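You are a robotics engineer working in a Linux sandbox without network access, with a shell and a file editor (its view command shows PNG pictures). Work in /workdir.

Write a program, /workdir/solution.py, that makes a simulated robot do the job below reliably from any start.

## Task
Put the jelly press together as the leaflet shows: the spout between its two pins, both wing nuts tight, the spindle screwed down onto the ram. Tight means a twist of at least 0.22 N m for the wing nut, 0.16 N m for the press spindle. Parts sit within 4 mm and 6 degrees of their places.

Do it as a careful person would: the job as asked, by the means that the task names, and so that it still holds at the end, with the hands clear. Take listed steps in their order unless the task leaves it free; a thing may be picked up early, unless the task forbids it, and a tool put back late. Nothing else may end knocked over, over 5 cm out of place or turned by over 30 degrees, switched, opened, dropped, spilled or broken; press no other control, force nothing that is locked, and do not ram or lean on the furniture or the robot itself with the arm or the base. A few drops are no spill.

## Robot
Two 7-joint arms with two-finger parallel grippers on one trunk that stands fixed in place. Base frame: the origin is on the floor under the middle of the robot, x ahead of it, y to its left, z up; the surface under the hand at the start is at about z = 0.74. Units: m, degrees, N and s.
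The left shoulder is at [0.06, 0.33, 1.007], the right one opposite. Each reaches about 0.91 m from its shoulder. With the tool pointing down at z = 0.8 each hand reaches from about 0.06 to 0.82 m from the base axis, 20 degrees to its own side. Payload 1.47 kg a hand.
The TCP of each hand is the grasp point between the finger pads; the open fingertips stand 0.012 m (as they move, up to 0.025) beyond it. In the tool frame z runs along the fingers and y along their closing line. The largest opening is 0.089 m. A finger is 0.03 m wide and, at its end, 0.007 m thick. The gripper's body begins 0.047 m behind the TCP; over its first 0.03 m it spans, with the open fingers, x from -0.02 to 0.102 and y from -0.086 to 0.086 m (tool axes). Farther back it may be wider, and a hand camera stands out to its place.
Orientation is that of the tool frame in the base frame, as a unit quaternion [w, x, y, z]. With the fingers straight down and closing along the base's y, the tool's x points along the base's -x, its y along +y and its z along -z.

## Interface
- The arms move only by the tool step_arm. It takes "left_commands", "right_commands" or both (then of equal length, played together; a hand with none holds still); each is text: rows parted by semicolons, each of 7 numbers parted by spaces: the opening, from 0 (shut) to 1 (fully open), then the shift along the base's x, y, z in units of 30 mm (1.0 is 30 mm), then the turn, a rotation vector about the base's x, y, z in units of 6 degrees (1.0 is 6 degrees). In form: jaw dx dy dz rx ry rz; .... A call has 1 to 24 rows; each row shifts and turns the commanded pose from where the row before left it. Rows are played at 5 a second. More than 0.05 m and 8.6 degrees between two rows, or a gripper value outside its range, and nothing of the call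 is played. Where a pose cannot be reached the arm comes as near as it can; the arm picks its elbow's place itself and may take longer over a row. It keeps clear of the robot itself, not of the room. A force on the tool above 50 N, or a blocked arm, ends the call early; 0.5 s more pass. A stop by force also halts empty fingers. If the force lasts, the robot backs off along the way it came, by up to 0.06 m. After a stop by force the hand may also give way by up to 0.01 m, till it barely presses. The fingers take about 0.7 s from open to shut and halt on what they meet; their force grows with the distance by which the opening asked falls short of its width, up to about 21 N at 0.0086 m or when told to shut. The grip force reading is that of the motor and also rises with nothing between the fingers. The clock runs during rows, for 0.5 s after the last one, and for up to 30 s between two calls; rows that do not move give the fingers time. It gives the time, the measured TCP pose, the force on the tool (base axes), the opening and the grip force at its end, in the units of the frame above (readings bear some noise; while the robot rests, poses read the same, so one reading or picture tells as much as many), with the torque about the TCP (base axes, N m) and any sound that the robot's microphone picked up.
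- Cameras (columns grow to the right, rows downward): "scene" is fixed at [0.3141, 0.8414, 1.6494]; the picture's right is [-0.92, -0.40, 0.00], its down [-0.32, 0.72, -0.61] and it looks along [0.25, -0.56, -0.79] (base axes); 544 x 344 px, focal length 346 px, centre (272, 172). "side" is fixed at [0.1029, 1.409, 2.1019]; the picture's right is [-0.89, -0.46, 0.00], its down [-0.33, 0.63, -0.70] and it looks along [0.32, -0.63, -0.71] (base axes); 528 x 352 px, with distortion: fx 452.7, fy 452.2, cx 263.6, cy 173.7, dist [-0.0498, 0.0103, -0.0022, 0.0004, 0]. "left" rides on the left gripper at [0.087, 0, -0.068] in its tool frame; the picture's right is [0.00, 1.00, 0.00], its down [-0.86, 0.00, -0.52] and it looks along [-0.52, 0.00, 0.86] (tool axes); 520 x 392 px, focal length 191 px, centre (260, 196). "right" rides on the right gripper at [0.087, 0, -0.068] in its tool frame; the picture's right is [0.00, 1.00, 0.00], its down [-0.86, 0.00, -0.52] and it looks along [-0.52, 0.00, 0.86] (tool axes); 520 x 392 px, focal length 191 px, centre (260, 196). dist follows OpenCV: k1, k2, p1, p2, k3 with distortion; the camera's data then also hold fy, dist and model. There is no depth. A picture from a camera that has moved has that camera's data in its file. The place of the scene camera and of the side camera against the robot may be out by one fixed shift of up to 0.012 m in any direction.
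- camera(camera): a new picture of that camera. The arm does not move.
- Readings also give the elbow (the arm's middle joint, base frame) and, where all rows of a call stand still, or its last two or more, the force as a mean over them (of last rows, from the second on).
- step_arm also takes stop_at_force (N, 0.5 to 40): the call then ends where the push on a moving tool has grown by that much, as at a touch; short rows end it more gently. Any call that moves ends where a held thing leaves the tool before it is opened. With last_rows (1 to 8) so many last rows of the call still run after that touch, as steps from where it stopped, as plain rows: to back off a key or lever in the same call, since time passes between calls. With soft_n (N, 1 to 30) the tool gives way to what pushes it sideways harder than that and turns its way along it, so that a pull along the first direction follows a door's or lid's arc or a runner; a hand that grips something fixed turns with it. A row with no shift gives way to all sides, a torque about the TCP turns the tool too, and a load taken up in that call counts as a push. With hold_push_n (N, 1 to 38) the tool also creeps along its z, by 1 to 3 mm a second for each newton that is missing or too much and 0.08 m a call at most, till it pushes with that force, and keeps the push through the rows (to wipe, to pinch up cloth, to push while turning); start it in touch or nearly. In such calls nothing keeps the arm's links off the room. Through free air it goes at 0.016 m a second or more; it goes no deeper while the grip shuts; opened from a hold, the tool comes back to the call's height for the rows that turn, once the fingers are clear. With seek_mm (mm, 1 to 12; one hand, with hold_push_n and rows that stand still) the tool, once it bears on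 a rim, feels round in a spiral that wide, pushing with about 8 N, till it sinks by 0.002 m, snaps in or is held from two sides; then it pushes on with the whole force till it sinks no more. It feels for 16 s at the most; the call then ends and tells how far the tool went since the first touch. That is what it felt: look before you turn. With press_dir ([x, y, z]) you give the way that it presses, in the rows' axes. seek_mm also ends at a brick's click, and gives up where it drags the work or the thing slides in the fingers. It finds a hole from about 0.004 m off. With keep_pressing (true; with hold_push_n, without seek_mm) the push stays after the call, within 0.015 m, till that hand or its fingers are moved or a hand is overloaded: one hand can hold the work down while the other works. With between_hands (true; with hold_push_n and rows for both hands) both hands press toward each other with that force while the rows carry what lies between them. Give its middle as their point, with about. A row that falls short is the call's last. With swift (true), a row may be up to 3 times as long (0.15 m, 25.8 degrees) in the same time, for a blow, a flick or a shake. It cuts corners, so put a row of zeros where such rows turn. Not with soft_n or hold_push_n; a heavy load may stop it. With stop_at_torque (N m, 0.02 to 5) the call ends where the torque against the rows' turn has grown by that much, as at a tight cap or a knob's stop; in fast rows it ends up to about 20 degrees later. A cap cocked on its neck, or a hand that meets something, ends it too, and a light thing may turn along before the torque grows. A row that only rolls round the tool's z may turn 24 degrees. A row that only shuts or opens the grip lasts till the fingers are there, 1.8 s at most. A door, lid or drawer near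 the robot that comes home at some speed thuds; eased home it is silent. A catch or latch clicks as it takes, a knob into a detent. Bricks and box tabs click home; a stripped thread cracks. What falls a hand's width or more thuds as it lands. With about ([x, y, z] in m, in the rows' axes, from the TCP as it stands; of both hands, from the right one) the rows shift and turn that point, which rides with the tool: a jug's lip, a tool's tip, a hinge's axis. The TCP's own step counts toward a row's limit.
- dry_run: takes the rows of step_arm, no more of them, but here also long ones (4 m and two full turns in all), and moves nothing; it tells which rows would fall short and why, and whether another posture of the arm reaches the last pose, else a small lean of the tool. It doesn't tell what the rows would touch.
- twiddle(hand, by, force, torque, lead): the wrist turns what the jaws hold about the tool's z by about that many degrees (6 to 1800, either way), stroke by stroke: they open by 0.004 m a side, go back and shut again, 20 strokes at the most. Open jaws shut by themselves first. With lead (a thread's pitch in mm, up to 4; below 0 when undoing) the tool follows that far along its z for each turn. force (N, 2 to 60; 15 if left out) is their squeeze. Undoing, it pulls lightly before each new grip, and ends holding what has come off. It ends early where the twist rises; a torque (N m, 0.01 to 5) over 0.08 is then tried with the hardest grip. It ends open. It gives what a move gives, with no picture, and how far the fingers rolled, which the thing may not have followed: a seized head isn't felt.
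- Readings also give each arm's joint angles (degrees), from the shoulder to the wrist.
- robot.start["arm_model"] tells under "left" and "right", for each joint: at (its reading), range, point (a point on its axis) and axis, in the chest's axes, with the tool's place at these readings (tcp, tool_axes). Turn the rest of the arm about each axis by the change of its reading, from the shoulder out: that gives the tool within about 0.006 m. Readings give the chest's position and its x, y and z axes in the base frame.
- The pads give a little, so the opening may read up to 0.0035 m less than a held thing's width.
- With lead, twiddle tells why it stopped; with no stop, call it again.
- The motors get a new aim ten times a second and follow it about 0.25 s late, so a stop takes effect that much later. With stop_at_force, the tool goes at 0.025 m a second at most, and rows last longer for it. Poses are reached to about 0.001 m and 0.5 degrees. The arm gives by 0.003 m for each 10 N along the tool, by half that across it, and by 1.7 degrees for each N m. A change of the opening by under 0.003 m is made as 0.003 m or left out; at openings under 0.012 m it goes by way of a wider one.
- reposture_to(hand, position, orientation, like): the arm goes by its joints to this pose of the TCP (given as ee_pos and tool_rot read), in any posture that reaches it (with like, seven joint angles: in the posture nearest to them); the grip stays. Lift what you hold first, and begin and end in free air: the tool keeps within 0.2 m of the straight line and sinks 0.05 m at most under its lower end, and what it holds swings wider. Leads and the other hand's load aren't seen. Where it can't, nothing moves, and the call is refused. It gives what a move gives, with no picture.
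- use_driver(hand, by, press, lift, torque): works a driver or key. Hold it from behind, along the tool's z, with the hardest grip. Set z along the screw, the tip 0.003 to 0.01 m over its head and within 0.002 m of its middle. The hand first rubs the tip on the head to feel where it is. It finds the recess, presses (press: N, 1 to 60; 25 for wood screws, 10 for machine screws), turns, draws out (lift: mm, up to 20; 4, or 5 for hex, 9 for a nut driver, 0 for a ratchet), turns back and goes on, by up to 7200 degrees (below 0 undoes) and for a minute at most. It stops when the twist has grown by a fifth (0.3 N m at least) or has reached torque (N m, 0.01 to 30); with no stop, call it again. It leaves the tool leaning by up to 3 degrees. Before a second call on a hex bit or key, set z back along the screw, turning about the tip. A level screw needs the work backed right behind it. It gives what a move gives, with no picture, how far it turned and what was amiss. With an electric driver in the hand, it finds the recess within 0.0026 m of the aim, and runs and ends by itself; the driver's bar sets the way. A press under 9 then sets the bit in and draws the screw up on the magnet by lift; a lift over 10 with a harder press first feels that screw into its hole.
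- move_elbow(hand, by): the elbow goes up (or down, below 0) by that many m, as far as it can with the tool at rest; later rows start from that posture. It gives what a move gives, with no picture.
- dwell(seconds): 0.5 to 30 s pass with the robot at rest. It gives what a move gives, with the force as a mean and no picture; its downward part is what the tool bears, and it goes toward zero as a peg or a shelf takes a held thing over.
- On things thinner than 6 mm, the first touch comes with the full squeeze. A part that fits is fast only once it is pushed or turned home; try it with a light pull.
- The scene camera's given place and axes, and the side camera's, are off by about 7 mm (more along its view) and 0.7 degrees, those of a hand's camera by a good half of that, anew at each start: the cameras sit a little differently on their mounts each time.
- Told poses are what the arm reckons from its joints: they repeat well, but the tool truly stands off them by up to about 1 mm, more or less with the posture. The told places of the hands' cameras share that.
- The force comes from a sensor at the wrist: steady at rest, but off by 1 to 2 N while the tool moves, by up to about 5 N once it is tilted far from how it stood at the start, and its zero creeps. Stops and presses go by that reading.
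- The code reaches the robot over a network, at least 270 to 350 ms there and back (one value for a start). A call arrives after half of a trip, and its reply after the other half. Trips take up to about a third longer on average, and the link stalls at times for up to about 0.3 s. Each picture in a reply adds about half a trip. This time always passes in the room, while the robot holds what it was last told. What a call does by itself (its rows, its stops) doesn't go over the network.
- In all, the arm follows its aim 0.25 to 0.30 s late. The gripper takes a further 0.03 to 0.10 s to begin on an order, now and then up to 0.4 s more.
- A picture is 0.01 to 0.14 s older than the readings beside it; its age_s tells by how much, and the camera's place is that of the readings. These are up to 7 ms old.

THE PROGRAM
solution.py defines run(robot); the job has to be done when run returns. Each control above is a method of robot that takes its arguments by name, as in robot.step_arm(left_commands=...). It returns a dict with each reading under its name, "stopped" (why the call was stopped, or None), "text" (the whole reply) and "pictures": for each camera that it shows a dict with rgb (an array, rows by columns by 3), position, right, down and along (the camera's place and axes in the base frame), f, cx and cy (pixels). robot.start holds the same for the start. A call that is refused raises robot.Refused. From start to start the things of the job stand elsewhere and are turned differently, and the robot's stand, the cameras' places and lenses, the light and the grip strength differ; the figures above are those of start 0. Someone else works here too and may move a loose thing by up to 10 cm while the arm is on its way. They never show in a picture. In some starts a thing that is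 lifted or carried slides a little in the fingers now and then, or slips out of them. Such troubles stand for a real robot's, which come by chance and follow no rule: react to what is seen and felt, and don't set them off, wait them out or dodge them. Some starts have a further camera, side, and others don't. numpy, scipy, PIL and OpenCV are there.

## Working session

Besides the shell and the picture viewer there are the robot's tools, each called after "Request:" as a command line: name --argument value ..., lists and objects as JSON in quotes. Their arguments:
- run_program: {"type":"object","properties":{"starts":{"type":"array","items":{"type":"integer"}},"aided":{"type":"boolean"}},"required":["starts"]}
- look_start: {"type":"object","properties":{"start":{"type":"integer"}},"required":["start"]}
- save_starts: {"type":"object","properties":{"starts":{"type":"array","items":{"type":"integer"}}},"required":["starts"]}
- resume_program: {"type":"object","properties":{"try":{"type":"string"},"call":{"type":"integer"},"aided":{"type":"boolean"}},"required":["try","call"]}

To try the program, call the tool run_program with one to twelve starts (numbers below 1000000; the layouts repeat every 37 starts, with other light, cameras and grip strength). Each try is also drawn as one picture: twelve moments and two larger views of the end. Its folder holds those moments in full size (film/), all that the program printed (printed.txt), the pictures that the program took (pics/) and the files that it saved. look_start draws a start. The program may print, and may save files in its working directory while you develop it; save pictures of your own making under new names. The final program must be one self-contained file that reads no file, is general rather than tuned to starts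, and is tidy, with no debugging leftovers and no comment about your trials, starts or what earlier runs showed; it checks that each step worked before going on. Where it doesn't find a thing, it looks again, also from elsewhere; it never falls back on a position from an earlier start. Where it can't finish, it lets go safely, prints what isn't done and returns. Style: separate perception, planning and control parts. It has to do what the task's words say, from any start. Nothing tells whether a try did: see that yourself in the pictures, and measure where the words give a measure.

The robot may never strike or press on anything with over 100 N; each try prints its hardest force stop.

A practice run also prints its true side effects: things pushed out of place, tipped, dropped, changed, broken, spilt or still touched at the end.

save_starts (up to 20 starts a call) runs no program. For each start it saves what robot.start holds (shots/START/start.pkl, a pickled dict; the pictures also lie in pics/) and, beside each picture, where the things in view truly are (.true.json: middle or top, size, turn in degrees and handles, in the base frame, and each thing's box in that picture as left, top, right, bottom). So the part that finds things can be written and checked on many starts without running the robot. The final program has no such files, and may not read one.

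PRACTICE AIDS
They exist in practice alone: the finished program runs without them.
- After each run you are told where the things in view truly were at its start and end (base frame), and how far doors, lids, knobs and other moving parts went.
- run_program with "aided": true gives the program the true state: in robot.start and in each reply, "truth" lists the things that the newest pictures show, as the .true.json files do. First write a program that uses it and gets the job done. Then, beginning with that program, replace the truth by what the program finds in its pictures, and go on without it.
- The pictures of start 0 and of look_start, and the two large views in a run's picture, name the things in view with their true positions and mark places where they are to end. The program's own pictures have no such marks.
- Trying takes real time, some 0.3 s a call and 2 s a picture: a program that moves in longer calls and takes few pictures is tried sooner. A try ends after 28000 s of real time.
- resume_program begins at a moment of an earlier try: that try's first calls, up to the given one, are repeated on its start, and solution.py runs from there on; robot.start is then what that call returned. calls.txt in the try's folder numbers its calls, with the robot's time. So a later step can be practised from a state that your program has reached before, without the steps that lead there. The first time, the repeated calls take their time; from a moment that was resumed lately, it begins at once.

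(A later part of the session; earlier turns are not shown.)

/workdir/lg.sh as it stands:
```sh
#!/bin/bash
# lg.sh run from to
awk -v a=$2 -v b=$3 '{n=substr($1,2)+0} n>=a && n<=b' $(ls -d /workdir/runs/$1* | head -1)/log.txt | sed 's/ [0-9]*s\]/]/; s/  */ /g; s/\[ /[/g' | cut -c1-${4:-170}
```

```bash
cd /workdir && cat src/h_arm.py
```

```text
# =============================================================================================
# Control: one arm's motions and touches
# =============================================================================================


class Trouble(Exception):
    """The job can't go on; the text says why."""


class Setback(Trouble):
    """A step did not work out; the things that it names need a fresh look."""

    def __init__(self, text, *things):
        super().__init__(text)
        self.things = things


def read_pose(reply, hand):
    w, *axis = unit(reply[hand + "_tool_rot"])
    angle = wrap(2 * np.arctan2(norm(axis), w))
    return shift(*reply[hand + "_ee_pos"]) @ turn(unit(axis) * angle)


def step_between(start, end):
    return np.r_[origin(end) - origin(start), turn_vector(end @ inverse(start))]


STILL = np.zeros(6)


class Arm:
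    """One arm with its gripper and camera."""

    def __init__(self, robot, hand):
        self.robot, self.hand = robot, hand
        chest = shift(*robot.start["chest position"])
        chest[:3, :3] = np.array(robot.start["chest axes"]).T
        self.chain = Chain(robot.start["arm_model"][hand], chest)
        self.lens, self.held, self.load, self.source = Lens(), None, None, None
        self.bias = np.zeros(3)
        self.read(robot.start)
        self.jaw = self.opening

    def read(self, reply):
        self.reply = reply
        self.stand_at(shift(*self.bias) @ read_pose(reply, self.hand))
        self.joints = np.radians(reply[self.hand + "_joint angles"])
        self.opening = reply[self.hand + "_grip_width"]
        self.force = np.array(reply[self.hand + "_contact_force"])
        self.torque = np.array(reply[self.hand + "_ft_torque"])

    def stand_at(self, tool):
        self.tool = tool
        if self.held:
            self.held.pose = tool @ self.load.pose

    def hold(self, thing):
        """Take it that a thing, or nothing, now rides with the tool."""
        self.held = thing
        self.load = thing and Load(thing.shape, inverse(self.tool) @ thing.pose)

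    def rows(self, steps, **options):
        """Play steps, each a shift and a rotation vector; tell why they were stopped, if so."""
        text = "; ".join(" ".join(f"{value:.4f}" for value in (
            np.clip(self.jaw / WIDEST, 0, 1), *step[:3] / 0.03, *step[3:] / (6 * DEG)))
            for step in np.reshape(steps, (-1, 6)))
        try:
            self.read(self.robot.step_arm(**{self.hand + "_commands": text}, **options))
        except self.robot.Refused as refusal:
            raise Setback(f"a move of the {self.hand} arm was refused: {refusal}") from None
        stopped, thing = self.reply["stopped"], self.held
        if thing and (self.opening < 0.8 * MM or "left the tool" in str(stopped)):
            self.hold(None)
            raise Setback(f"the {thing.kind} slipped out of the fingers", thing)
        return stopped

    def travel(self, poses, **options):
        """Go through poses in free air."""
        while poses:
            chunk, poses = [self.tool] + poses[:22], poses[22:]
            steps = [step_between(a, b) for a, b in zip(chunk, chunk[1:])]
            stopped = self.rows(steps + [STILL] * (not poses), **options)
            distance, angle = apart(self.tool, chunk[-1])
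            if stopped or distance > 0.008 or angle > 3 * DEG:
                raise Setback(f"the {self.hand} arm did not arrive ({stopped or 'fell short'})")

    def nudge(self, step, pace=0.02, **options):
        """Shift and turn by a step, in rows no longer than the pace, and come to rest."""
        step = np.r_[step, STILL][:6]
        count = int(np.clip(np.ceil(max(norm(step[:3]) / pace, norm(step[3:]) / (4 * DEG))), 1, 22))
        return self.rows([step / count] * count + [STILL] * 2, **options)

    def move(self, goal, pace=0.02, **options):
        return self.nudge(step_between(self.tool, goal), pace, **options)

    def roll(self, angle, pace=22 * DEG, **options):
        """Turn about the tool's own axis; above 0 is the way in which a screw goes in."""
        count = int(np.clip(np.ceil(abs(angle) / pace), 1, 21))
        return self.rows([np.r_[0, 0, 0, self.tool[:3, 2] * angle / count]] * count + [STILL] * 3,
                         **options)

    def reposture(self, joints):
        """Go by the joints to another posture with the same pose of the tool."""
        try:
            self.read(self.robot.reposture_to(
                hand=self.hand, position=self.reply[self.hand + "_ee_pos"],
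                orientation=self.reply[self.hand + "_tool_rot"], like=np.degrees(joints).tolist()))
        except self.robot.Refused:
            self.read(self.robot.move_elbow(hand=self.hand, by=0.2))

    def set_jaw(self, opening):
        self.jaw = opening
        self.rows([STILL] * 3)

    def look(self):
        """A picture; from here on the tool's pose is reckoned as its camera tells it."""
        picture = self.robot.camera(camera=self.hand)["pictures"][self.hand]
        view = View(picture, self.lens, self.opening)
        self.bias = self.bias + origin(view.tool) - origin(self.tool)
        self.stand_at(view.tool)
        return view
```

```bash
cd /workdir && ./lg.sh 064_start408 30 330 150 | grep -v "\. [lr] " | grep -i "pan\|ring\|off\|LOST\|stand\|PINS\|press\|LEFT" | awk '!/LEFT/ || n++%6==0' | cut -c1-130 | head -70
```

```text
[40] found stand [((0.58), ([0.665, 0.3 , 0.845]), 0)]
[40] found ring [((0.59), ([0.756, 0.534, 0.749]), 0)]
[40] found pan [((0.53), ([0.517, 0.652, 0.75 ]), 0)]
[40] CHECKPOINT ['stand']
[48] relaxed left [-40. -30. -2. 126. -1. 83. -92.]
[51] press 0.610 0.620 [-0.1 -0.18 0. ]
[51] PINS [0.715 0.1 ]
[51] CHECKPOINT ['pan']
[55] TAKE left pan [0.518 0.652 0.75 ] tilt 0 lean 0 width 0.006 opening 0.028
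[57] confirm pan 0.650 [0.106 0.112 0. ] 0.650 [0.126 0.125 0. ] [0. 0. 0.095]
[60] confirm pan 0.590 [0.487 -0.569 0. ] 0.600 [0.551 -0.651 0. ] [0. 0. -0.043]
[69] inhand pan 0.150 0.460 [1.4 -0.3 2.8] [-1. -0.8 0.8] MOVED
[71] inhand pan 0.100 0.390 [0.6 -3.7 10.8] [-2.7 0.8 0.1] MOVED
[71] confirm stand 0.340 [-0.08 0.035 -0. ] 0.340 [-0.104 0.066 -0.127] [0. 0. 0.]
[71] off [-67.485 22.91 97.996] [-0.148 2.981 -0.311]
[74] inhand pan 0.380 0.390 [-0. 0. 0.1] [-0.1 0. -0. ] 
[74] confirm stand 0.410 [0.057 0.394 0. ] 0.410 [0.045 0.462 0.042] [0. 0. 0.]
[74] off [-16.246 6.888 25.912] [-0.274 -0.18 0.383]
[77] inhand pan 0.380 0.390 [-0. 0. 0.1] [-0. 0. 0.] 
[77] confirm stand 0.390 [-0.058 -0.045 -0. ] 0.420 [0.418 -0.307 -0.049] [0. 0. 0.]
[77] off [-7.825 2.553 11.869] [-0.151 0.168 -0.237]
[80] LEFT 11.458
[98] LEFT 11.375
[116] LEFT 9.658
[134] LEFT 12.755
[152] LEFT 7.934
[154] inhand pan 0.160 0.280 [-0. 3.8 32.1] [-9. 0.3 -0. ] MOVED
[154] LOST the pan does not go in
[154] CHECKPOINT ['pan']
[164] found pan [((0.32), ([0.66 , 0.294, 0.782]), 0)]
[173] press 0.290 0.320 [0.109 -0.532 0. ]
[173] recheck pan 0.320 0.330 [-0.619 -0.637 1.267]
[173] TAKE left pan [0.66 0.294 0.782] tilt 0 lean 0 width 0.006 opening 0.028
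[175] confirm pan 0.230 [-0.341 -0.232 0. ] 0.300 [-1.912 -1.219 0.086] [0. 0. -0.374]
[178] confirm pan 0.160 [-0.156 -0.196 -0. ] 0.170 [-0.533 -0.571 0.667] [0. 0. 0.086]
[187] inhand pan 0.180 0.330 [0.4 -1.5 -4. ] [-1. 0.1 -0. ] MOVED
[189] inhand pan 0.290 0.340 [0.3 0.4 9.7] [5. 1.2 0.1] MOVED
[189] confirm stand 0.320 [0.298 -0.331 -0. ] 0.370 [0.446 -0.848 -0.325] [0. 0. 0.]
[189] off [-70.273 -23.108 98.025] [-0.204 4.78 0.438]
[192] inhand pan 0.350 0.420 [0.4 1.3 0.5] [-1.4 0.9 0.3] MOVED
[192] confirm stand 0.470 [0.018 -0.028 0. ] 0.490 [0.104 -0.006 0.646] [0. 0. 0.]
[192] off [-15.109 -5.442 23.852] [1.247 -1.093 -0.34 ]
[195] inhand pan 0.430 0.570 [0.3 -0.6 -0.3] [-0.5 1.2 0.2] 
[195] confirm stand 0.430 [0.141 0.021 -0. ] 0.500 [0.354 0.187 0.955] [0. 0. 0.]
[195] off [-8.047 -3.045 12.09 ] [1.214 -0.091 -0.093]
[201] confirm pan 0.320 [0.076 -0.091 -0.02 ] 0.630 [1.143 0.041 -0.653] [0.105 0.104 0.364]
[201] SEATED pan True [-1.125 -0.155 -0.68 ] [-0.105 -0.104 0.364]
[201] CHECKPOINT ['pan']
[210] CHECKPOINT ['ring']
[213] TAKE left ring [0.756 0.532 0.749] tilt 0 lean 0 width 0.024 opening 0.046
[215] confirm ring 0.690 [0.136 -0.042 0. ] 0.690 [0.155 -0.043 0. ] [0. 0. -0.033]
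[218] confirm ring 0.660 [0.2 -0.601 0. ] 0.660 [0.201 -0.611 0. ] [0. 0. -0.009]
[223] inhand ring 0.750 0.750 [0.1 -0.1 -0.2] [0.1 -0.1 -0. ] 
[226] inhand ring 0.760 0.760 [-0. -0. -0.] [0. -0.1 -0. ] 
[226] confirm pan 0.630 [-0.009 0.593 -0.001] 0.630 [-0.103 0.703 -0.586] [0. 0. 0.236]
[226] off [-0.079 0.975 179.294] [-0.226 0.091 0.046]
[229] inhand ring 0.750 0.750 [0. 0. 0.] [-0.1 0. -0. ] 
[229] confirm pan 0.540 [-0.07 -0.426 -0.004] 0.600 [-0.206 -0.424 -0.724] [0. 0. 0.17]
[229] off [-0.108 -0.444 28.163] [0.07 -0.084 -0.162]
[232] inhand ring 0.750 0.750 [0. 0. 0.] [-0. 0.1 -0. ] 
[232] confirm pan 0.500 [-0.067 0.108 -0.004] 0.520 [-0.24 0.036 -0.331] [0. 0. 0.723]
[232] off [-0.761 -0.999 12.4 ] [-0.363 0.114 -0.181]
[246] LEFT 6.549
[264] LEFT 6.284
[282] LEFT 6.357
[300] LEFT 6.393
[308] inhand ring 0.230 0.740 [-0. -0. 6.3] [-0. -0.1 -0.1] MOVED
[308] LOST the ring does not go in
[308] CHECKPOINT ['ring']
[311] inhand ring 0.730 0.730 [-0.1 -0. 0.1] [-0.1 -0. -0. ] 
```

```bash
cd /workdir && wc -l src/*.py && cat build.sh && cat devtail.py && ls runs | tail -12
```

```text
   232 src/a_geometry.py
   169 src/b_parts.py
   364 src/c_fit.py
    74 src/d_map.py
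   376 src/e_search.py
   214 src/e_world.py
   193 src/f_route.py
   365 src/g_grips.py
    65 src/g_views.py
   123 src/h_arm.py
   350 src/i_hands.py
   221 src/j_job.py
  2746 total
#!/bin/bash
# build.sh [run call] ; EXP=file adds an experiment
cd /workdir; cat src/*.py devtail.py > solution.py
if [ -n "$1" ]; then echo "RESUME=('$1',$2)" >> solution.py; else echo "RESUME=None" >> solution.py; fi
[ -n "$EXP" ] && cat $EXP >> solution.py
python -m pyflakes solution.py 2>/dev/null | grep -v "redefinition\|imported but" | head; python -m py_compile solution.py


import os, pickle, time
np.set_printoptions(precision=3, suppress=True, linewidth=200)
_log = open("log.txt", "w"); _calls = [0]; _t0 = time.process_time()
def note(*a):
    _log.write("[%d %.0fs] " % (_calls[0], time.process_time() - _t0) + " ".join("%.3f" % x if isinstance(x, float) else str(x) for x in a).replace("np.float64", "").replace("array", "") + "\n"); _log.flush()

class Spy:
    def __init__(self, robot, start=None): self._r = robot; self.start = start or robot.start; self.Refused = robot.Refused
    def __getattr__(self, n):
        f = getattr(self._r, n)
        def g(**k):
            flush(); _calls[0] += 1
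            try: r = f(**k)
            except Exception as e:
                note("   !", n, repr(e)[:300]); _calls[0] -= 1; raise
            if n != "camera":
                h = k.get("hand") or ("left" if "left_commands" in k else "right")
                o = {a: b for a, b in k.items() if "commands" not in a and a != "hand"}
                rows = np.array([x.split() for x in k.get(h + "_commands", "0 0 0 0 0 0 0").split(";")], float)
                extra = [l for l in r["text"].split("\n") if "sound" in l.lower() or n != "step_arm" and ":" not in l]
                note("   .", h[0], n if n != "step_arm" else "%dx%s" % (len(rows), (rows.sum(0)[1:] * [30, 30, 30, 6, 6, 6]).round(1)), o or "", "p", (np.array(r[h + "_ee_pos"]) * 1e3).round(1), "F", r[h + "_contact_force"], "T", r[h + "_ft_torque"], "w%.1f g%.0f" % (r[h + "_grip_width"] * 1e3, r[h + "_grasp_force"]), r["stopped"] or "", extra or "")
                self.last = {a: b for a, b in r.items() if a != "pictures"}; self.last_call = _calls[0]
            if n == "camera": self.truth = r.get("truth")
            return r
        return g

def checkpoint(job, label):
    spy = job.arms["left"].robot
    st = dict(start={**{k: v for k, v in spy.start.items() if k != "pictures"}, **spy.last}, outline=job.world.outline, parked=set(job.parked),
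              things=[(t.kind, t.pose, t.fitted, t.shape.solids if t.kind == "clutter" else None) for t in job.world.things],
              arms={h: (a.lens.error, a.jaw) for h, a in job.arms.items()}, bias={h: a.bias for h, a in job.arms.items()}, table={h: a.lens.table for h, a in job.arms.items()},
              held={h: (job.world.things.index(a.held), a.load.pose) for h, a in job.arms.items() if a.held})
    pickle.dump(st, open("ck_%d.pkl" % _calls[0], "wb")); note("CHECKPOINT", label)

def restore(robot, run, call):
    st = pickle.load(open("/workdir/runs/%s/ck_%d.pkl" % (run, call), "rb")); _calls[0] = call
    spy = Spy(robot, st["start"]); spy.last = st["start"]
    job = Job(spy); job.world.outline = st["outline"]; job.parked = st["parked"]
    for k, p, f, s in st["things"]:
        t = Thing(k, p, Shape(s, 6 * MM) if s else None); t.fitted = f; job.world.things.append(t)
    for h, (e, j) in st["arms"].items(): job.arms[h].lens.error, job.arms[h].jaw = e, j
    for h, t in st.get("table", {}).items(): job.arms[h].lens.table = t
    for h, b in st.get("bias", {}).items(): job.arms[h].bias = b; job.arms[h].read(st["start"])
    for h, (i, p) in st.get("held", {}).items(): a = job.arms[h]; a.held = job.world.things[i]; a.load = Load(a.held.shape, p)
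    return job

_look = Arm.look
_pending = []
def flush():
    for n, d, w in _pending:
        d["after"] = [(t.kind, t.pose) for t in w.things if t.kind != "clutter"]; pickle.dump(d, open("v_%d.pkl" % n, "wb"))
    _pending.clear()
def look(self):
    v = _look(self); w = self.dev_world
    tr = getattr(self.robot, "truth", None)
    if tr and self.held:
        t = self.held; tr = tr["things"] if isinstance(tr, dict) else tr
        c = [x for x in tr if t.kind in x["name"].split()[-1]]
        if c:
            x = min(c, key=lambda x: norm(np.array(x["centre"]) - t.middle))
            note("      truth-belief(tool axes)", t.kind, ((np.array(x["centre"]) - t.middle) @ self.tool[:3, :3] / MM).round(1), "tilt", x["tilt"], round(tilt_of(t.pose) / DEG, 1))
    _pending.append((_calls[0], dict(hand=self.hand, opening=self.opening, lens=self.lens.error, table=self.lens.table, told=v.told, focal=v.focal, centre=v.centre, png=cv2.imencode('.png', (v.rgb[..., ::-1] * 255).round().astype(np.uint8))[1],
                     things=[(t.kind, t.pose) for t in w.things if t.kind != "clutter"]), w))
    return v
Arm.look = look
_init = Job.__init__
def init(self, robot):
    _init(self, robot)
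    for a in self.arms.values(): a.dev_world = self.world
Job.__init__ = init
def resumed(job):
    job.begin = lambda start: None
    print("undone:", job.work(None))
_run = run
def run(robot):
    try:
        import warnings; warnings.simplefilter("ignore")
        if "experiment" in globals(): return experiment(robot)
        if RESUME: return resumed(restore(robot, *RESUME))
        _run(Spy(robot))
    finally: flush()
061_start441
061_start443
064_start408
064_start409
064_start410
064_start411
064_start412
064_start416
064_start418
064_start422
064_start425
064_start439
```

```bash
cd /workdir && cat src/h_arm.py src/i_hands.py
```

```text
# =============================================================================================
# Control: one arm's motions and touches
# =============================================================================================


class Trouble(Exception):
    """The job can't go on; the text says why."""


class Setback(Trouble):
    """A step did not work out; the things that it names need a fresh look."""

    def __init__(self, text, *things):
        super().__init__(text)
        self.things = things


def read_pose(reply, hand):
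    w, *axis = unit(reply[hand + "_tool_rot"])
    angle = wrap(2 * np.arctan2(norm(axis), w))
    return shift(*reply[hand + "_ee_pos"]) @ turn(unit(axis) * angle)


def step_between(start, end):
    return np.r_[origin(end) - origin(start), turn_vector(end @ inverse(start))]


STILL = np.zeros(6)


class Arm:
    """One arm with its gripper and camera."""

    def __init__(self, robot, hand):
        self.robot, self.hand = robot, hand
        chest = shift(*robot.start["chest position"])
        chest[:3, :3] = np.array(robot.start["chest axes"]).T
        self.chain = Chain(robot.start["arm_model"][hand], chest)
        self.lens, self.held, self.load, self.source = Lens(), None, None, None
        self.bias = np.zeros(3)
        self.read(robot.start)
        self.jaw = self.opening

    def read(self, reply):
        self.reply = reply
        self.stand_at(shift(*self.bias) @ read_pose(reply, self.hand))
        self.joints = np.radians(reply[self.hand + "_joint angles"])
        self.opening = reply[self.hand + "_grip_width"]
        self.force = np.array(reply[self.hand + "_contact_force"])
        self.torque = np.array(reply[self.hand + "_ft_torque"])

    def stand_at(self, tool):
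        self.tool = tool
        if self.held:
            self.held.pose = tool @ self.load.pose

    def hold(self, thing):
        """Take it that a thing, or nothing, now rides with the tool."""
        self.held = thing
        self.load = thing and Load(thing.shape, inverse(self.tool) @ thing.pose)

    def rows(self, steps, **options):
        """Play steps, each a shift and a rotation vector; tell why they were stopped, if so."""
        text = "; ".join(" ".join(f"{value:.4f}" for value in (
            np.clip(self.jaw / WIDEST, 0, 1), *step[:3] / 0.03, *step[3:] / (6 * DEG)))
            for step in np.reshape(steps, (-1, 6)))
        try:
            self.read(self.robot.step_arm(**{self.hand + "_commands": text}, **options))
        except self.robot.Refused as refusal:
            raise Setback(f"a move of the {self.hand} arm was refused: {refusal}") from None
        stopped, thing = self.reply["stopped"], self.held
        if thing and (self.opening < 0.8 * MM or "left the tool" in str(stopped)):
            self.hold(None)
            raise Setback(f"the {thing.kind} slipped out of the fingers", thing)
        return stopped

    def travel(self, poses, **options):
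        """Go through poses in free air."""
        while poses:
            chunk, poses = [self.tool] + poses[:22], poses[22:]
            steps = [step_between(a, b) for a, b in zip(chunk, chunk[1:])]
            stopped = self.rows(steps + [STILL] * (not poses), **options)
            distance, angle = apart(self.tool, chunk[-1])
            if stopped or distance > 0.008 or angle > 3 * DEG:
                raise Setback(f"the {self.hand} arm did not arrive ({stopped or 'fell short'})")

    def nudge(self, step, pace=0.02, **options):
        """Shift and turn by a step, in rows no longer than the pace, and come to rest."""
        step = np.r_[step, STILL][:6]
        count = int(np.clip(np.ceil(max(norm(step[:3]) / pace, norm(step[3:]) / (4 * DEG))), 1, 22))
        return self.rows([step / count] * count + [STILL] * 2, **options)

    def move(self, goal, pace=0.02, **options):
        return self.nudge(step_between(self.tool, goal), pace, **options)

    def roll(self, angle, pace=22 * DEG, **options):
        """Turn about the tool's own axis; above 0 is the way in which a screw goes in."""
        count = int(np.clip(np.ceil(abs(angle) / pace), 1, 21))
        return self.rows([np.r_[0, 0, 0, self.tool[:3, 2] * angle / count]] * count + [STILL] * 3,
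                         **options)

    def reposture(self, joints):
        """Go by the joints to another posture with the same pose of the tool."""
        try:
            self.read(self.robot.reposture_to(
                hand=self.hand, position=self.reply[self.hand + "_ee_pos"],
                orientation=self.reply[self.hand + "_tool_rot"], like=np.degrees(joints).tolist()))
        except self.robot.Refused:
            self.read(self.robot.move_elbow(hand=self.hand, by=0.2))

    def set_jaw(self, opening):
        self.jaw = opening
        self.rows([STILL] * 3)

    def look(self):
        """A picture; from here on the tool's pose is reckoned as its camera tells it."""
        picture = self.robot.camera(camera=self.hand)["pictures"][self.hand]
        view = View(picture, self.lens, self.opening)
        self.bias = self.bias + origin(view.tool) - origin(self.tool)
        self.stand_at(view.tool)
        return view


# =============================================================================================
# Control: looking, taking and putting
# =============================================================================================


# Offsets to try when a part doesn't go in, in units of its clearance.
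FEELERS = [np.zeros(2)] + [radius * heading(angle * DEG)[:2] for radius, angles in (
    (1, (90, 270, 0, 180)), (1.5, (45, 135, 225, 315)), (2, (0, 180, 90, 270)),
    (2.5, (30, 150, 210, 330)), (3, (0, 180, 90, 270, 60, 120, 240, 300))) for angle in angles]


class Hands:
    """Both arms, at work among the things of a world."""

    def __init__(self, robot):
        self.world = World()
        self.arms = {hand: Arm(robot, hand) for hand in HANDS}
        self.chains = {hand: arm.chain for hand, arm in self.arms.items()}
        self.planner = Planner(self.world, self.chains)
        self.parked = set()

    def room(self, arm, *without):
        return self.planner.room(arm.held, *without, balls=arm.chain.balls(arm.joints)[:7])

    def route(self, arm, goal):
        return find_route(arm.chain, arm.joints, arm.tool, goal, self.room(arm),
                          max(arm.opening, arm.jaw), arm.load)

    def go(self, arm, goal, stay_above=False):
        route = self.route(arm, goal)
        if route is None:
            raise Setback(f"the {arm.hand} hand finds no clear way")
        arm.travel(route.across)
        if not stay_above:
            arm.travel(route.down, stop_at_force=10)

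    def relax(self, arm):
        """Set an empty hand upright and undo the roll that the upper arm has gathered."""
        if not arm.held and lean_of(arm.tool) > 30 * DEG:
            upright = tool_pose(origin(arm.tool), azimuth(arm.chain.shoulder - origin(arm.tool)))
            routes = (self.route(arm, arm.chain.pulled_in(raised(upright, height)))
                      for height in (0.04, 0.08, 0.14, 0.2))
            for route in itertools.islice(filter(None, routes), 1):
                arm.travel(route.across)
        if not arm.held and abs(arm.joints[2]) > 35 * DEG:
            high = raised(arm.tool, max(SURVEY_HEIGHT - arm.tool[2, 3], 0))
            route = self.route(arm, arm.chain.pulled_in(high))
            if route:
                arm.travel(route.across)
                joints = arm.chain.elbow_up(arm.tool)
                if joints is not None:
                    arm.reposture(joints)
                    note("relaxed", arm.hand, np.degrees(arm.joints).round())

    def park(self, arm):
        if arm.hand not in self.parked:
            self.relax(arm)
            self.go(arm, parking(arm.chain))
            self.relax(arm)
            self.parked.add(arm.hand)

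    def use(self, hand):
        """One arm, with the other out of its way."""
        for other in self.arms.values():
            if other.hand != hand:
                self.park(other)
        self.parked.discard(hand)
        return self.arms[hand]

    def tour(self, stops):
        """Pictures from some hands and poses, in a handy order."""
        def detour(stop):
            hand, tool = stop
            return 9 * (hand in self.parked) + np.dot(apart(self.arms[hand].tool, tool), (1, 0.2))

        views, stops = [], list(stops)
        while stops:
            hand, tool = stops.pop(np.argmin([detour(stop) for stop in stops]))
            arm = self.use(hand)
            self.relax(arm)
            arm.jaw = arm.jaw if arm.held else WIDEST
            route = self.route(arm, tool)
            if route:
                arm.travel(route.across + route.down)
                views.append(arm.look())
        return views

    def look_round(self, point, height, count, hands=HANDS):
        chains = {hand: self.chains[hand] for hand in hands}
        return self.tour(views_round(chains, self.planner.room(), point, height, count))

    def survey(self, views):
        """Pictures that, with the given ones, show all of the table that is within reach."""
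        for count in (6, 9):
            if not self.world.things:
                self.world.outline = table_outline(views)
            outline = self.world.outline
            if outline is None:
                raise Trouble("the table is not in sight")
            cells = grid(outline.min(0), outline.max(0), 0.04)
            near = np.min([norm(cells - chain.shoulder) for chain in self.chains.values()], 0) < 0.97
            cells = cells[near & (depth_inside(outline, cells) > 0)]
            views = views + self.tour(next_views(self.chains, views, cells, outline, count, 0.012))
        return views

    def look(self, arm):
        """A picture, against which the pose of a held part is checked."""
        view = arm.look()
        if arm.held:
            self.world.check_in_hand(arm.held, view)
            arm.hold(arm.held)
        return view

    def choose(self, transfers):
        """The first of some transfers for which the arm finds its way; or None."""
        for arm in self.arms.values():
            self.relax(arm)
        barred = set()
        untried = (pair for pair in transfers if (pair[0].hand, id(pair[0].grip)) not in barred)
        for take, seat in itertools.islice(untried, 12):
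            arm, tool = self.arms[take.hand], take.thing.pose @ take.grip.closing
            load = Load(take.thing.shape, inverse(take.grip.pose))
            room = self.room(arm, take.thing)
            there = find_route(arm.chain, arm.joints, arm.tool, tool, room, take.opening)
            carrying = tipping(take.thing.kind, take.grip.pose)[-1] @ take.grip.pose
            start = tool @ inverse(take.grip.pose) @ carrying
            goal = raised(seat.pose, seat.entry + 4 * MM) @ carrying
            if not there:
                barred.add((take.hand, id(take.grip)))
            elif find_route(arm.chain, there.joints, start, goal, room, take.grip.width, load):
                return take, seat
            note("no route for", take.hand, take.thing.kind, "there" if not there else "on", origin(tool), yaw_and_lean(tool)[0] / DEG, lean_of(tool) / DEG)
        return None

    def take(self, take):
        """Pick a thing up and lift it clear of what it rested on."""
        arm, thing, grip = self.use(take.hand), take.thing, take.grip
        note("TAKE", take.hand, thing.kind, thing.middle, "tilt", round(tilt_of(thing.pose) / DEG), "lean", round(lean_of(thing.pose @ grip.closing) / DEG), "width", grip.width, "opening", take.opening)
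        arm.jaw = take.opening
        above = thing.cloud[:, 2].max() + 0.012 - lowest(thing.pose @ grip.closing, take.opening)
        spread = FLAT if lying(thing) else freedom(thing)
        for stay_above, leniency in ((True, 0.6), (False, 0.35)):
            goal = arm.chain.pulled_in(raised(thing.pose @ grip.closing, above))
            self.go(arm, goal, stay_above)
            if not self.world.confirm(thing, self.look(arm), spread, leniency):
                raise Setback(f"the {thing.kind} is not where it was", thing)
        arm.move(arm.chain.pulled_in(raised(thing.pose @ grip.closing, above - 0.004)))
        if self.close_on(arm, thing, grip) and self.lift(arm, thing):
            self.look(arm)
            return arm
        arm.set_jaw(take.opening)
        arm.move(arm.chain.pulled_in(raised(arm.tool, above)), 0.008)
        raise Setback(f"the {thing.kind} was not gripped well", thing)

    def close_on(self, arm, thing, grip):
        """Lower the fingers round a thing and shut them; tell whether they hold it as planned.

        On low parts the fingertips go down till they touch, and at first shut only a little.
        """
        goal, is_pan = thing.pose @ grip.closing, thing.kind == "pan"
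        clearance = lowest(goal, grip.width) - thing.cloud[:, 2].min()
        arm.move(goal, 0.005, stop_at_force=4)
        short = origin(arm.tool) - origin(goal)
        if norm(short[:2]) > 2.5 * MM or short[2] > (9 if is_pan else 2.5) * MM:
            return False
        if is_pan or (thing.kind in SMALL and -MM < clearance < 3.5 * MM):
            arm.set_jaw(min(arm.jaw, grip.width + 7 * MM))
            if not arm.nudge(-Z * 4 * MM, MM, stop_at_force=2):
                note("NO TOUCH")
            goal = raised(goal, (arm.tool[2, 3] - goal[2, 3]) * is_pan)
            arm.set_jaw(max(grip.width - 7 * MM, 0))
            if arm.opening < grip.width - 5 * MM:
                return False
        arm.set_jaw(0)
        centring = carry(inverse(arm.tool), origin(goal))[1]
        thing.pose = goal @ shift(y=-centring) @ inverse(grip.pose)
        return max(0.55 * grip.width - 3 * MM, 0.8 * MM) < arm.opening < grip.width + 3.5 * MM

    def lift(self, arm, thing):
        """Lift a gripped thing a little; tell whether it came freely."""
        start, grip, arm.source = arm.tool, inverse(thing.pose) @ arm.tool, thing.pose
        arm.hold(thing)
        arm.travel([thing.pose @ tip @ grip for tip in tipping(thing.kind, grip)[1:]])
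        if not arm.move(arm.chain.pulled_in(raised(arm.tool, 0.03)), 0.005, stop_at_force=8):
            return True
        arm.move(start, 0.005, stop_at_force=20)
        arm.hold(None)
        return False

    def aim(self, arm, seat, height):
        """The tool's pose at which its load stands at a height over a seat."""
        return raised(seat.pose, height) @ inverse(arm.load.pose)

    def sight(self, arm, seat):
        """Fit the load and the seat's base to one picture; the yoke hides too much of its base."""
        view, kind = self.look(arm), arm.held.kind
        if seat.base and kind == "washer":
            self.world.sight_studs([view], 3.5 * MM)
        elif seat.base and kind != "yoke":
            spread = ROUND if seat.base.kind == "stand" else FLAT
            if not self.world.confirm(seat.base, view, spread + UPWARD):
                raise Setback(f"the {seat.base.kind} is not where it was", seat.base)
        note("   off", carry(inverse(seat.pose), origin(arm.held.pose)) / MM, turn_vector(inverse(seat.pose) @ arm.held.pose) / DEG)

    def hover(self, arm, seat):
        """Bring the load to just over the place where it may first touch its seat."""
        *levelling, seat = map(seat.turned, tipping(arm.held.kind, inverse(arm.load.pose)))
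        self.go(arm, arm.chain.pulled_in(self.aim(arm, seat, seat.entry + 8 * MM)), stay_above=True)
        self.sight(arm, seat)
        for height in (20 * MM, 4 * MM):
            for _ in range(3):
                goal = self.aim(arm, seat, seat.entry + height)
                rise = max(arm.tool[2, 3] - goal[2, 3], 0)
                arm.move(arm.chain.pulled_in(raised(goal, rise)))
                if not arm.move(arm.chain.pulled_in(goal), 0.005, stop_at_force=4):
                    break
                arm.nudge(Z * 15 * MM)
                self.sight(arm, seat)
            else:
                raise Setback(f"something is in the way of the {arm.held.kind}", seat.base)
            self.sight(arm, seat)
        arm.move(self.aim(arm, seat, seat.entry + 4 * MM), stop_at_force=4)
        arm.travel([self.aim(arm, step, seat.entry + 4 * MM) for step in reversed(levelling)])

    def put(self, arm, seat):
        """Bring the load onto a seat and let it go."""
        self.hover(arm, seat)
        if not (self.start_thread if seat.twist else self.feel_in)(arm, seat):
            clear = raised(arm.tool, seat.entry + 0.02)
            arm.move(arm.chain.pulled_in(clear), 0.005, stop_at_force=15)
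            self.look(arm)
            raise Setback(f"the {arm.held.kind} does not go in", seat.base)
        if seat.base and arm.held.kind == "hoop":
            self.tip_down(arm, seat)
        self.let_go(arm)

    def tip_down(self, arm, seat):
        """Tip the hoop till its far side rests, with its near side well over the shoulders."""
        middle = origin(arm.held.pose)
        across, height = (middle - carry(arm.tool, 0.02 * Z)) * (1, 1, 0), middle[2] - seat.pose[2, 3]
        tip = turned_about(middle - across, np.cross(Z, unit(across)) * height / (2 * norm(across)))
        arm.move(shift(*unit(across) * 0.8 * MM) @ tip @ self.aim(arm, seat, height))

    def feel_in(self, arm, seat):
        """Lower the load, feeling for the way in with light touches; tell whether it went in."""
        def height():
            return arm.held.pose[2, 3] - seat.pose[2, 3] - seat.release

        over = self.aim(arm, seat, seat.entry + 3 * MM)
        beyond = 0 if seat.base and seat.release else seat.release + 4 * MM
        for offset in FEELERS:
            if any(offset):
                arm.nudge(Z * 2.5 * MM)
                arm.move(raised(over, arm.tool[2, 3] - over[2, 3]) @ shift(*offset * 0.7 * MM))
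            arm.nudge(-Z * (height() + beyond), 0.0015, stop_at_force=4)
            note("LEFT", height() / MM)
            if seat.entry == seat.release or height() < (seat.entry - seat.release) / 2:
                return True
        return False

    def start_thread(self, arm, seat):
        """Set the load on its thread and turn it; tell whether it then stands a light pull."""
        down = (-Z).tolist()
        for again in (False, True, True):
            if again:
                self.hover(arm, seat)
            arm.nudge(-Z * 14 * MM, 0.001, stop_at_force=3)
            note("LEFT", (arm.held.pose[2, 3] - seat.pose[2, 3]) / MM)
            if arm.held.pose[2, 3] > seat.pose[2, 3]:
                arm.rows([STILL] * 3, hold_push_n=6, seek_mm=4, press_dir=down)
            arm.nudge(np.r_[0, 0, 0, -Z * seat.twist], hold_push_n=4, press_dir=down,
                      about=(origin(arm.held.pose) - origin(arm.tool)).tolist())
            height = arm.tool[2, 3]
            arm.nudge(Z * 6 * MM, 0.001, stop_at_force=7)
            if arm.tool[2, 3] < height + 1.5 * MM:
                return True
        return False

    def tighten(self, thing, seat):
        """Turn a threaded part, stroke by stroke, till it is home and takes its twist."""
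        thread, tight = THREADS[thing.kind], False

        def stance(chain, wrist):
            point = carry(thing.pose, thread.height * Z)
            return driving_pose(chain, point, azimuth(point - chain.shoulder) + np.pi + wrist)

        def left():
            return thing.pose[2, 3] - seat.pose[2, 3] + thread.travel

        arm = self.use(min(HANDS, key=lambda hand: norm(thing.middle - self.chains[hand].shoulder)))
        wrist = yaw_of(thing.pose) - azimuth(thing.middle - arm.chain.shoulder)
        period = 2 * np.pi / KINDS[thing.kind].symmetry
        wrist = thread.stroke / 2 - (thread.stroke / 2 - wrist + 25 * DEG) % period + 25 * DEG
        if stance(arm.chain, wrist) is None:
            raise Trouble(f"the {thing.kind} is out of reach")
        self.relax(arm)
        arm.jaw = thread.back
        self.go(arm, raised(stance(arm.chain, wrist), 0.022))
        while left() > -2 * thread.pitch:
            if arm.move(stance(arm.chain, wrist), 0.005, stop_at_force=8):
                break
            arm.set_jaw(thread.drive)
            tight = self.stroke(arm, -thread.stroke / 2, thread.twist)
            turned = wrist - arm.chain.wrist_angle(arm.tool) - thread.play
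            thing.pose = thing.pose @ place(0, 0, -thread.pitch * turned / (2 * np.pi), -turned)
            arm.set_jaw(thread.back)
            if tight or turned < 30 * DEG:
                break
            wrist = thread.stroke / 2
            arm.roll(-thread.stroke)
        arm.move(arm.chain.pulled_in(raised(arm.tool, 0.035)), 0.008)
        note("TIGHT", thing.kind, tight, left() / MM)
        if not tight or left() > 0.3 * thread.travel:
            raise Setback(f"the {thing.kind} is not tight", thing)

    def stroke(self, arm, end, twist):
        """Roll on to a wrist angle, slowly once it gets stiff; tell whether the twist is held."""
        def left():
            return arm.chain.wrist_angle(arm.tool) - end

        if not arm.roll(left(), 12 * DEG, stop_at_torque=0.12) and arm.torque[2] < twist:
            return False
        for _ in range(int(left() / (4 * DEG)) + 1):
            arm.roll(4 * DEG, 2 * DEG)
            note("twist", arm.torque[2], arm.opening / MM, arm.chain.wrist_angle(arm.tool) / DEG)
            if all(arm.torque[2] > twist and not arm.rows([STILL]) for _ in range(3)):
                return True
        return False

    def put_back(self, arm):
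        """Put a load back where it came from, or else down on what is under it."""
        if not arm.held and arm.jaw < arm.opening - 3 * MM:
            arm.set_jaw(arm.opening + 9 * MM)
        with contextlib.suppress(Setback):
            if arm.held:
                self.put(arm, Seat(None, arm.source, 25 * MM))
        with contextlib.suppress(Setback):
            if arm.held:
                depth = lowest(arm.tool, arm.opening, arm.load) - TABLE + 4 * MM
                arm.nudge(-Z * depth, 0.005, stop_at_force=4)
                self.let_go(arm)

    def let_go(self, arm):
        thing = arm.held
        arm.hold(None)
        arm.set_jaw(max(arm.opening + 9 * MM, 0.013))
        above = thing.cloud[:, 2].max() + 0.01 - lowest(arm.tool, arm.opening)
        arm.move(arm.chain.pulled_in(raised(arm.tool, max(above, 0.01))), 0.008)
```

```bash
cd /workdir && cat src/j_job.py; ./sm.sh 064_start411 "does not go|LEFT|SETBACK|etback" 160 | head -60
```

```text
# =============================================================================================
# The job
# =============================================================================================

ORDER = ("stand", "pan", "ring", "stave", "hoop", "ram", "yoke", "washer", "nut", "spindle")
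PATIENCE = 14             # moves and setbacks allowed for getting one part in


class Job(Hands):
    """Works through the leaflet, part by part."""

    def work(self, start):
        """Do the job, and tell what is left undone."""
        try:
            self.begin(start)
            self.assemble()
        except Exception as trouble:          # whatever it is, the hands must still let go
            print("Stopped:", trouble)
            note("TROUBLE", trouble, __import__("traceback").format_exc())
        self.clear_away()
        return self.undone()

    def undone(self):
        return [kind for kind in ORDER if len(self.world.fitted(kind)) < KINDS[kind].count]

    def begin(self, start):
        views = [View(start["pictures"][hand], arm.lens, arm.opening)
                 for hand, arm in self.arms.items()]
        for view in views:
            view.balance()
        for arm in self.arms.values():
            arm.move(raised(arm.tool, max(SURVEY_HEIGHT - arm.tool[2, 3], 0)))
        self.world.chart(self.survey(views), [arm.lens for arm in self.arms.values()])

    def assemble(self):
        tries, doubted = Counter(), []
        while self.undone() or doubted:
            count = sum(thing.fitted for thing in self.world.things)
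            tries[count] += 1
            checkpoint(self, self.undone()[:1])
            if tries[count] > PATIENCE:
                raise Trouble("the next part can't be got into its place")
            try:
                self.recover(doubted)
                for kind in self.undone()[:1]:
                    self.advance(kind)
            except Setback as setback:
                print("Setback:", setback)
                note("LOST", setback)
                doubted += setback.things

    def clear_away(self):
        for arm in self.arms.values():
            self.put_back(arm)
        for arm in self.arms.values():
            with contextlib.suppress(Setback):
                self.park(arm)

    def advance(self, kind):
        """Make one move that brings a part of a kind into its place, or nearer to it."""
        for hoop in self.world.loose("hoop"):
            if self.world.at_basket(hoop) and not seat_under(self.world, hoop):
                return self.free(hoop)
        if not (self.world.loose(kind) or self.seek(kind) or self.seek(kind, leniency=0.8)):
            raise Trouble(f"the {kind} is not to be found")
        for thing in self.world.loose(kind):
            seat = seat_under(self.world, thing)
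            if seat:
                return self.make_fast(thing, seat)
        plan = self.plan(kind)
        if not plan:
            self.planner.failed.clear()
            raise Setback(f"there is no way to move the {kind}", *self.world.loose(kind))
        return self.transfer(*plan)

    def free(self, hoop):
        """Lay a caught hoop aside, or else a stave, so that the fingers get at the hoop."""
        (stand,) = self.world.every("stand")
        staves = [stave for stave in self.world.every("stave") if seat_under(self.world, stave)]
        staves.sort(key=lambda stave: 0.15 * abs(carry(inverse(stand.pose), stave.middle)[0])
                    - carry(inverse(hoop.pose), stave.middle)[2])
        for thing, chain in itertools.product([hoop] + staves, self.chains.values()):
            fitted, thing.fitted = thing.fitted, False
            plan = self.plan_relay(thing, 48 * DEG, chain)
            if plan:
                self.transfer(*plan)
                return self.recover([hoop])
            thing.fitted = fitted
        raise Trouble("the hoop is caught on the staves")

    def transfer(self, take, seat):
        """Move a part, and see how it has come to rest."""
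        thing, tumbled = take.thing, lying(take.thing)
        if thing.kind == "yoke" and seat.base:
            views = [self.look_round(top, 0.05, 3, [take.hand]) for top in self.world.studs()]
            self.world.sight_studs(sum(views, []), 5 * MM)
        self.planner.failed.append((thing.pose @ take.grip.closing, take.grip.width))
        arm = self.take(take)
        self.put(arm, seat)
        self.planner.failed.pop()
        if seat.twist:
            off = np.clip(origin(thing.pose) - origin(seat.pose), -2 * MM, 2 * MM) * (1, 1, 0)
            thing.pose = place(*origin(seat.pose) + off, yaw_of(thing.pose))
        elif seat.base:
            thing.pose = seat.pose
            confirmed = self.world.confirm(thing, arm.look(), LOOSE * 0.2, 0.35)
            note("SEATED", thing.kind, confirmed, carry(inverse(seat.pose), origin(thing.pose)) / MM, turn_vector(inverse(seat.pose) @ thing.pose) / DEG)
            if not (confirmed and seat_under(self.world, thing)):
                raise Setback(f"the {thing.kind} does not look seated", thing)
        else:
            note("RELAY to", origin(seat.pose), tilt_of(seat.pose) / DEG)
            thing.pose = set_down(thing)
            if tumbled:
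                self.seek(thing.kind, thing)

    def make_fast(self, thing, seat):
        """Finish a part that sits in its seat."""
        x, y, z = origin(thing.pose)
        thing.pose = place(x, y, z if seat.twist else seat.pose[2, 3], yaw_of(thing.pose))
        if seat.twist:
            self.tighten(thing, seat)
        elif thing.kind in ("stave", "washer"):
            thing.pose = seat.pose
        elif thing.kind == "pan":
            face_spout(thing, self.look_round((x, y, z), 0.2, 3), self.world.besides(thing))
            if not seat_under(self.world, thing):
                raise Setback("the spout is not between its pins", thing)
        elif thing.kind == "hoop":
            if not (self.check_hoop(thing) and seat_under(self.world, thing)):
                raise Setback("the hoop does not rest on the staves' shoulders", thing)
        elif thing.kind == "stand" and not any(
                self.world.face_stand(thing, self.look_round((x, y, z), height, count))
                for height, count in ((0.24, 3), (0.2, 4))):
            raise Setback("the stand's pins are not to be made out", thing)
        thing.fitted = True
        self.planner.failed.clear()

    def plan(self, kind):
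        """The next move for a part of a kind; or None."""
        loose, goal = self.world.loose(kind), origin(self.planner.next_seat(kind)[0].pose)
        chains = sorted(self.chains.values(), key=lambda chain: norm(chain.shoulder - goal))
        for most_lean in np.radians([58] if kind == "spindle" else [3, 22, 37]):
            plan = self.choose(self.planner.direct(loose, most_lean))
            for chain, thing in itertools.product(chains, loose):
                plan = plan or self.plan_relay(thing, most_lean, chain)
            if plan:
                return plan
        detours = (self.choose(self.planner.detours(thing)) for thing in loose if lying(thing))
        return next(filter(None, detours), None)

    def plan_relay(self, thing, most_lean, chain):
        """A move to a place on the table from which the part is sure to go on; or None."""
        pose, shunned = thing.pose, []
        for _ in range(4):
            plan = self.choose(self.planner.relays(thing, most_lean, chain, shunned))
            if not plan:
                return None
            thing.pose = set_down(thing.moved(plan[1].pose))
            onward, thing.pose = self.choose(self.planner.direct([thing], most_lean)), pose
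            if onward:
                return plan
            shunned.append(plan[1].pose)
        return None

    def recover(self, doubted):
        """Free the hands, and work off a list of things whose places are in doubt."""
        for arm in self.arms.values():
            doubted.insert(0, arm.held)
            self.put_back(arm)
        while doubted:
            thing = doubted.pop(0)
            if thing not in self.world.things or (thing.kind == "hoop" and self.check_hoop(thing)):
                continue
            if not thing.fitted:
                thing.pose = raised(thing.pose, -max(hovering(thing, self.world.things), 0))
            self.seek(thing.kind, thing)

    def check_hoop(self, hoop):
        """Look at the hoop from all sides, if it is at the basket; tell whether it is there."""
        return self.world.at_basket(hoop) and self.world.refit_hoop(
            hoop, self.look_round(hoop.middle, 0.1, 4))

    def seek(self, kind, doubted=None, leniency=1.0):
        """Look for a part that is missing or in doubt; tell whether it was found."""
        doubted = [doubted] if doubted else []
        known = len(self.world.every(kind)) - len(doubted)
        points = [thing.middle for thing in doubted] or self.world.homes(kind)
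        for views, region, close in self.lookouts(kind, points):
            self.world.take_stock(views, region, [kind] * close, doubted)
            if close and leniency < 1:
                self.world.find([kind], views, region, leniency=leniency)
            if len(self.world.every(kind)) > known:
                return True
        return False

    def lookouts(self, kind, points):
        """Pictures, their region and whether they are close-ups: near points, then all over."""
        def close_up(point):
            views = self.look_round(point, 0.09 if kind in SMALL else 0.13, 4)
            return views, grown(point[:2], 0.14), True

        def overviews():
            for x, y, _ in points:
                yield self.look_round((x, y, TABLE), 0.24, 3), grown((x, y), 0.22)
            views = self.tour((hand, parking(chain)) for hand, chain in self.chains.items())
            yield self.survey(views), grown(self.world.outline, 0.02)

        if kind in SMALL:
            yield from map(close_up, points)
        for views, region in overviews():
            yield views, region, False
            glimpses = search(kind, views, self.world.known(kind), region, 3)
            yield from (close_up(thing.middle) for thing, value in glimpses[:4]
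                        if kind in SMALL or value > 0.5 * KINDS[kind].least)


def run(robot):
    undone = Job(robot).work(robot.start)
    print("Not done: " + ", ".join(undone) if undone else "The press is put together.")
== 064_start411 1120 2671.7 s reposture_to
[84] LEFT 4.54
[123] LEFT 0.51
[147] LEFT -0.22
[171] LEFT 11.35
[174] LEFT -0.55
[198] LEFT -0.67
[221] LEFT -0.49
[245] LEFT -0.64
[271] LEFT 0.30
[297] LEFT 1.78
[322] LEFT -0.45
[350] LEFT 1.95
[378] LEFT -0.91
[405] LEFT -1.71
[435] LEFT -0.05
[476] LEFT 0.89
[499] LEFT -0.43
[536] LEFT 9.14
[572] LEFT -1.65
[602] LEFT -0.75
[627] LEFT -0.16
[665] LEFT -0.05
[775] LEFT -0.00
[841] LEFT -6.43
[853] LEFT -6.94
[865] LEFT -7.05
[869] LOST the nut does not go in
[880] LEFT -3.60
[926] LEFT 2.07
[1057] LEFT 3.55
```

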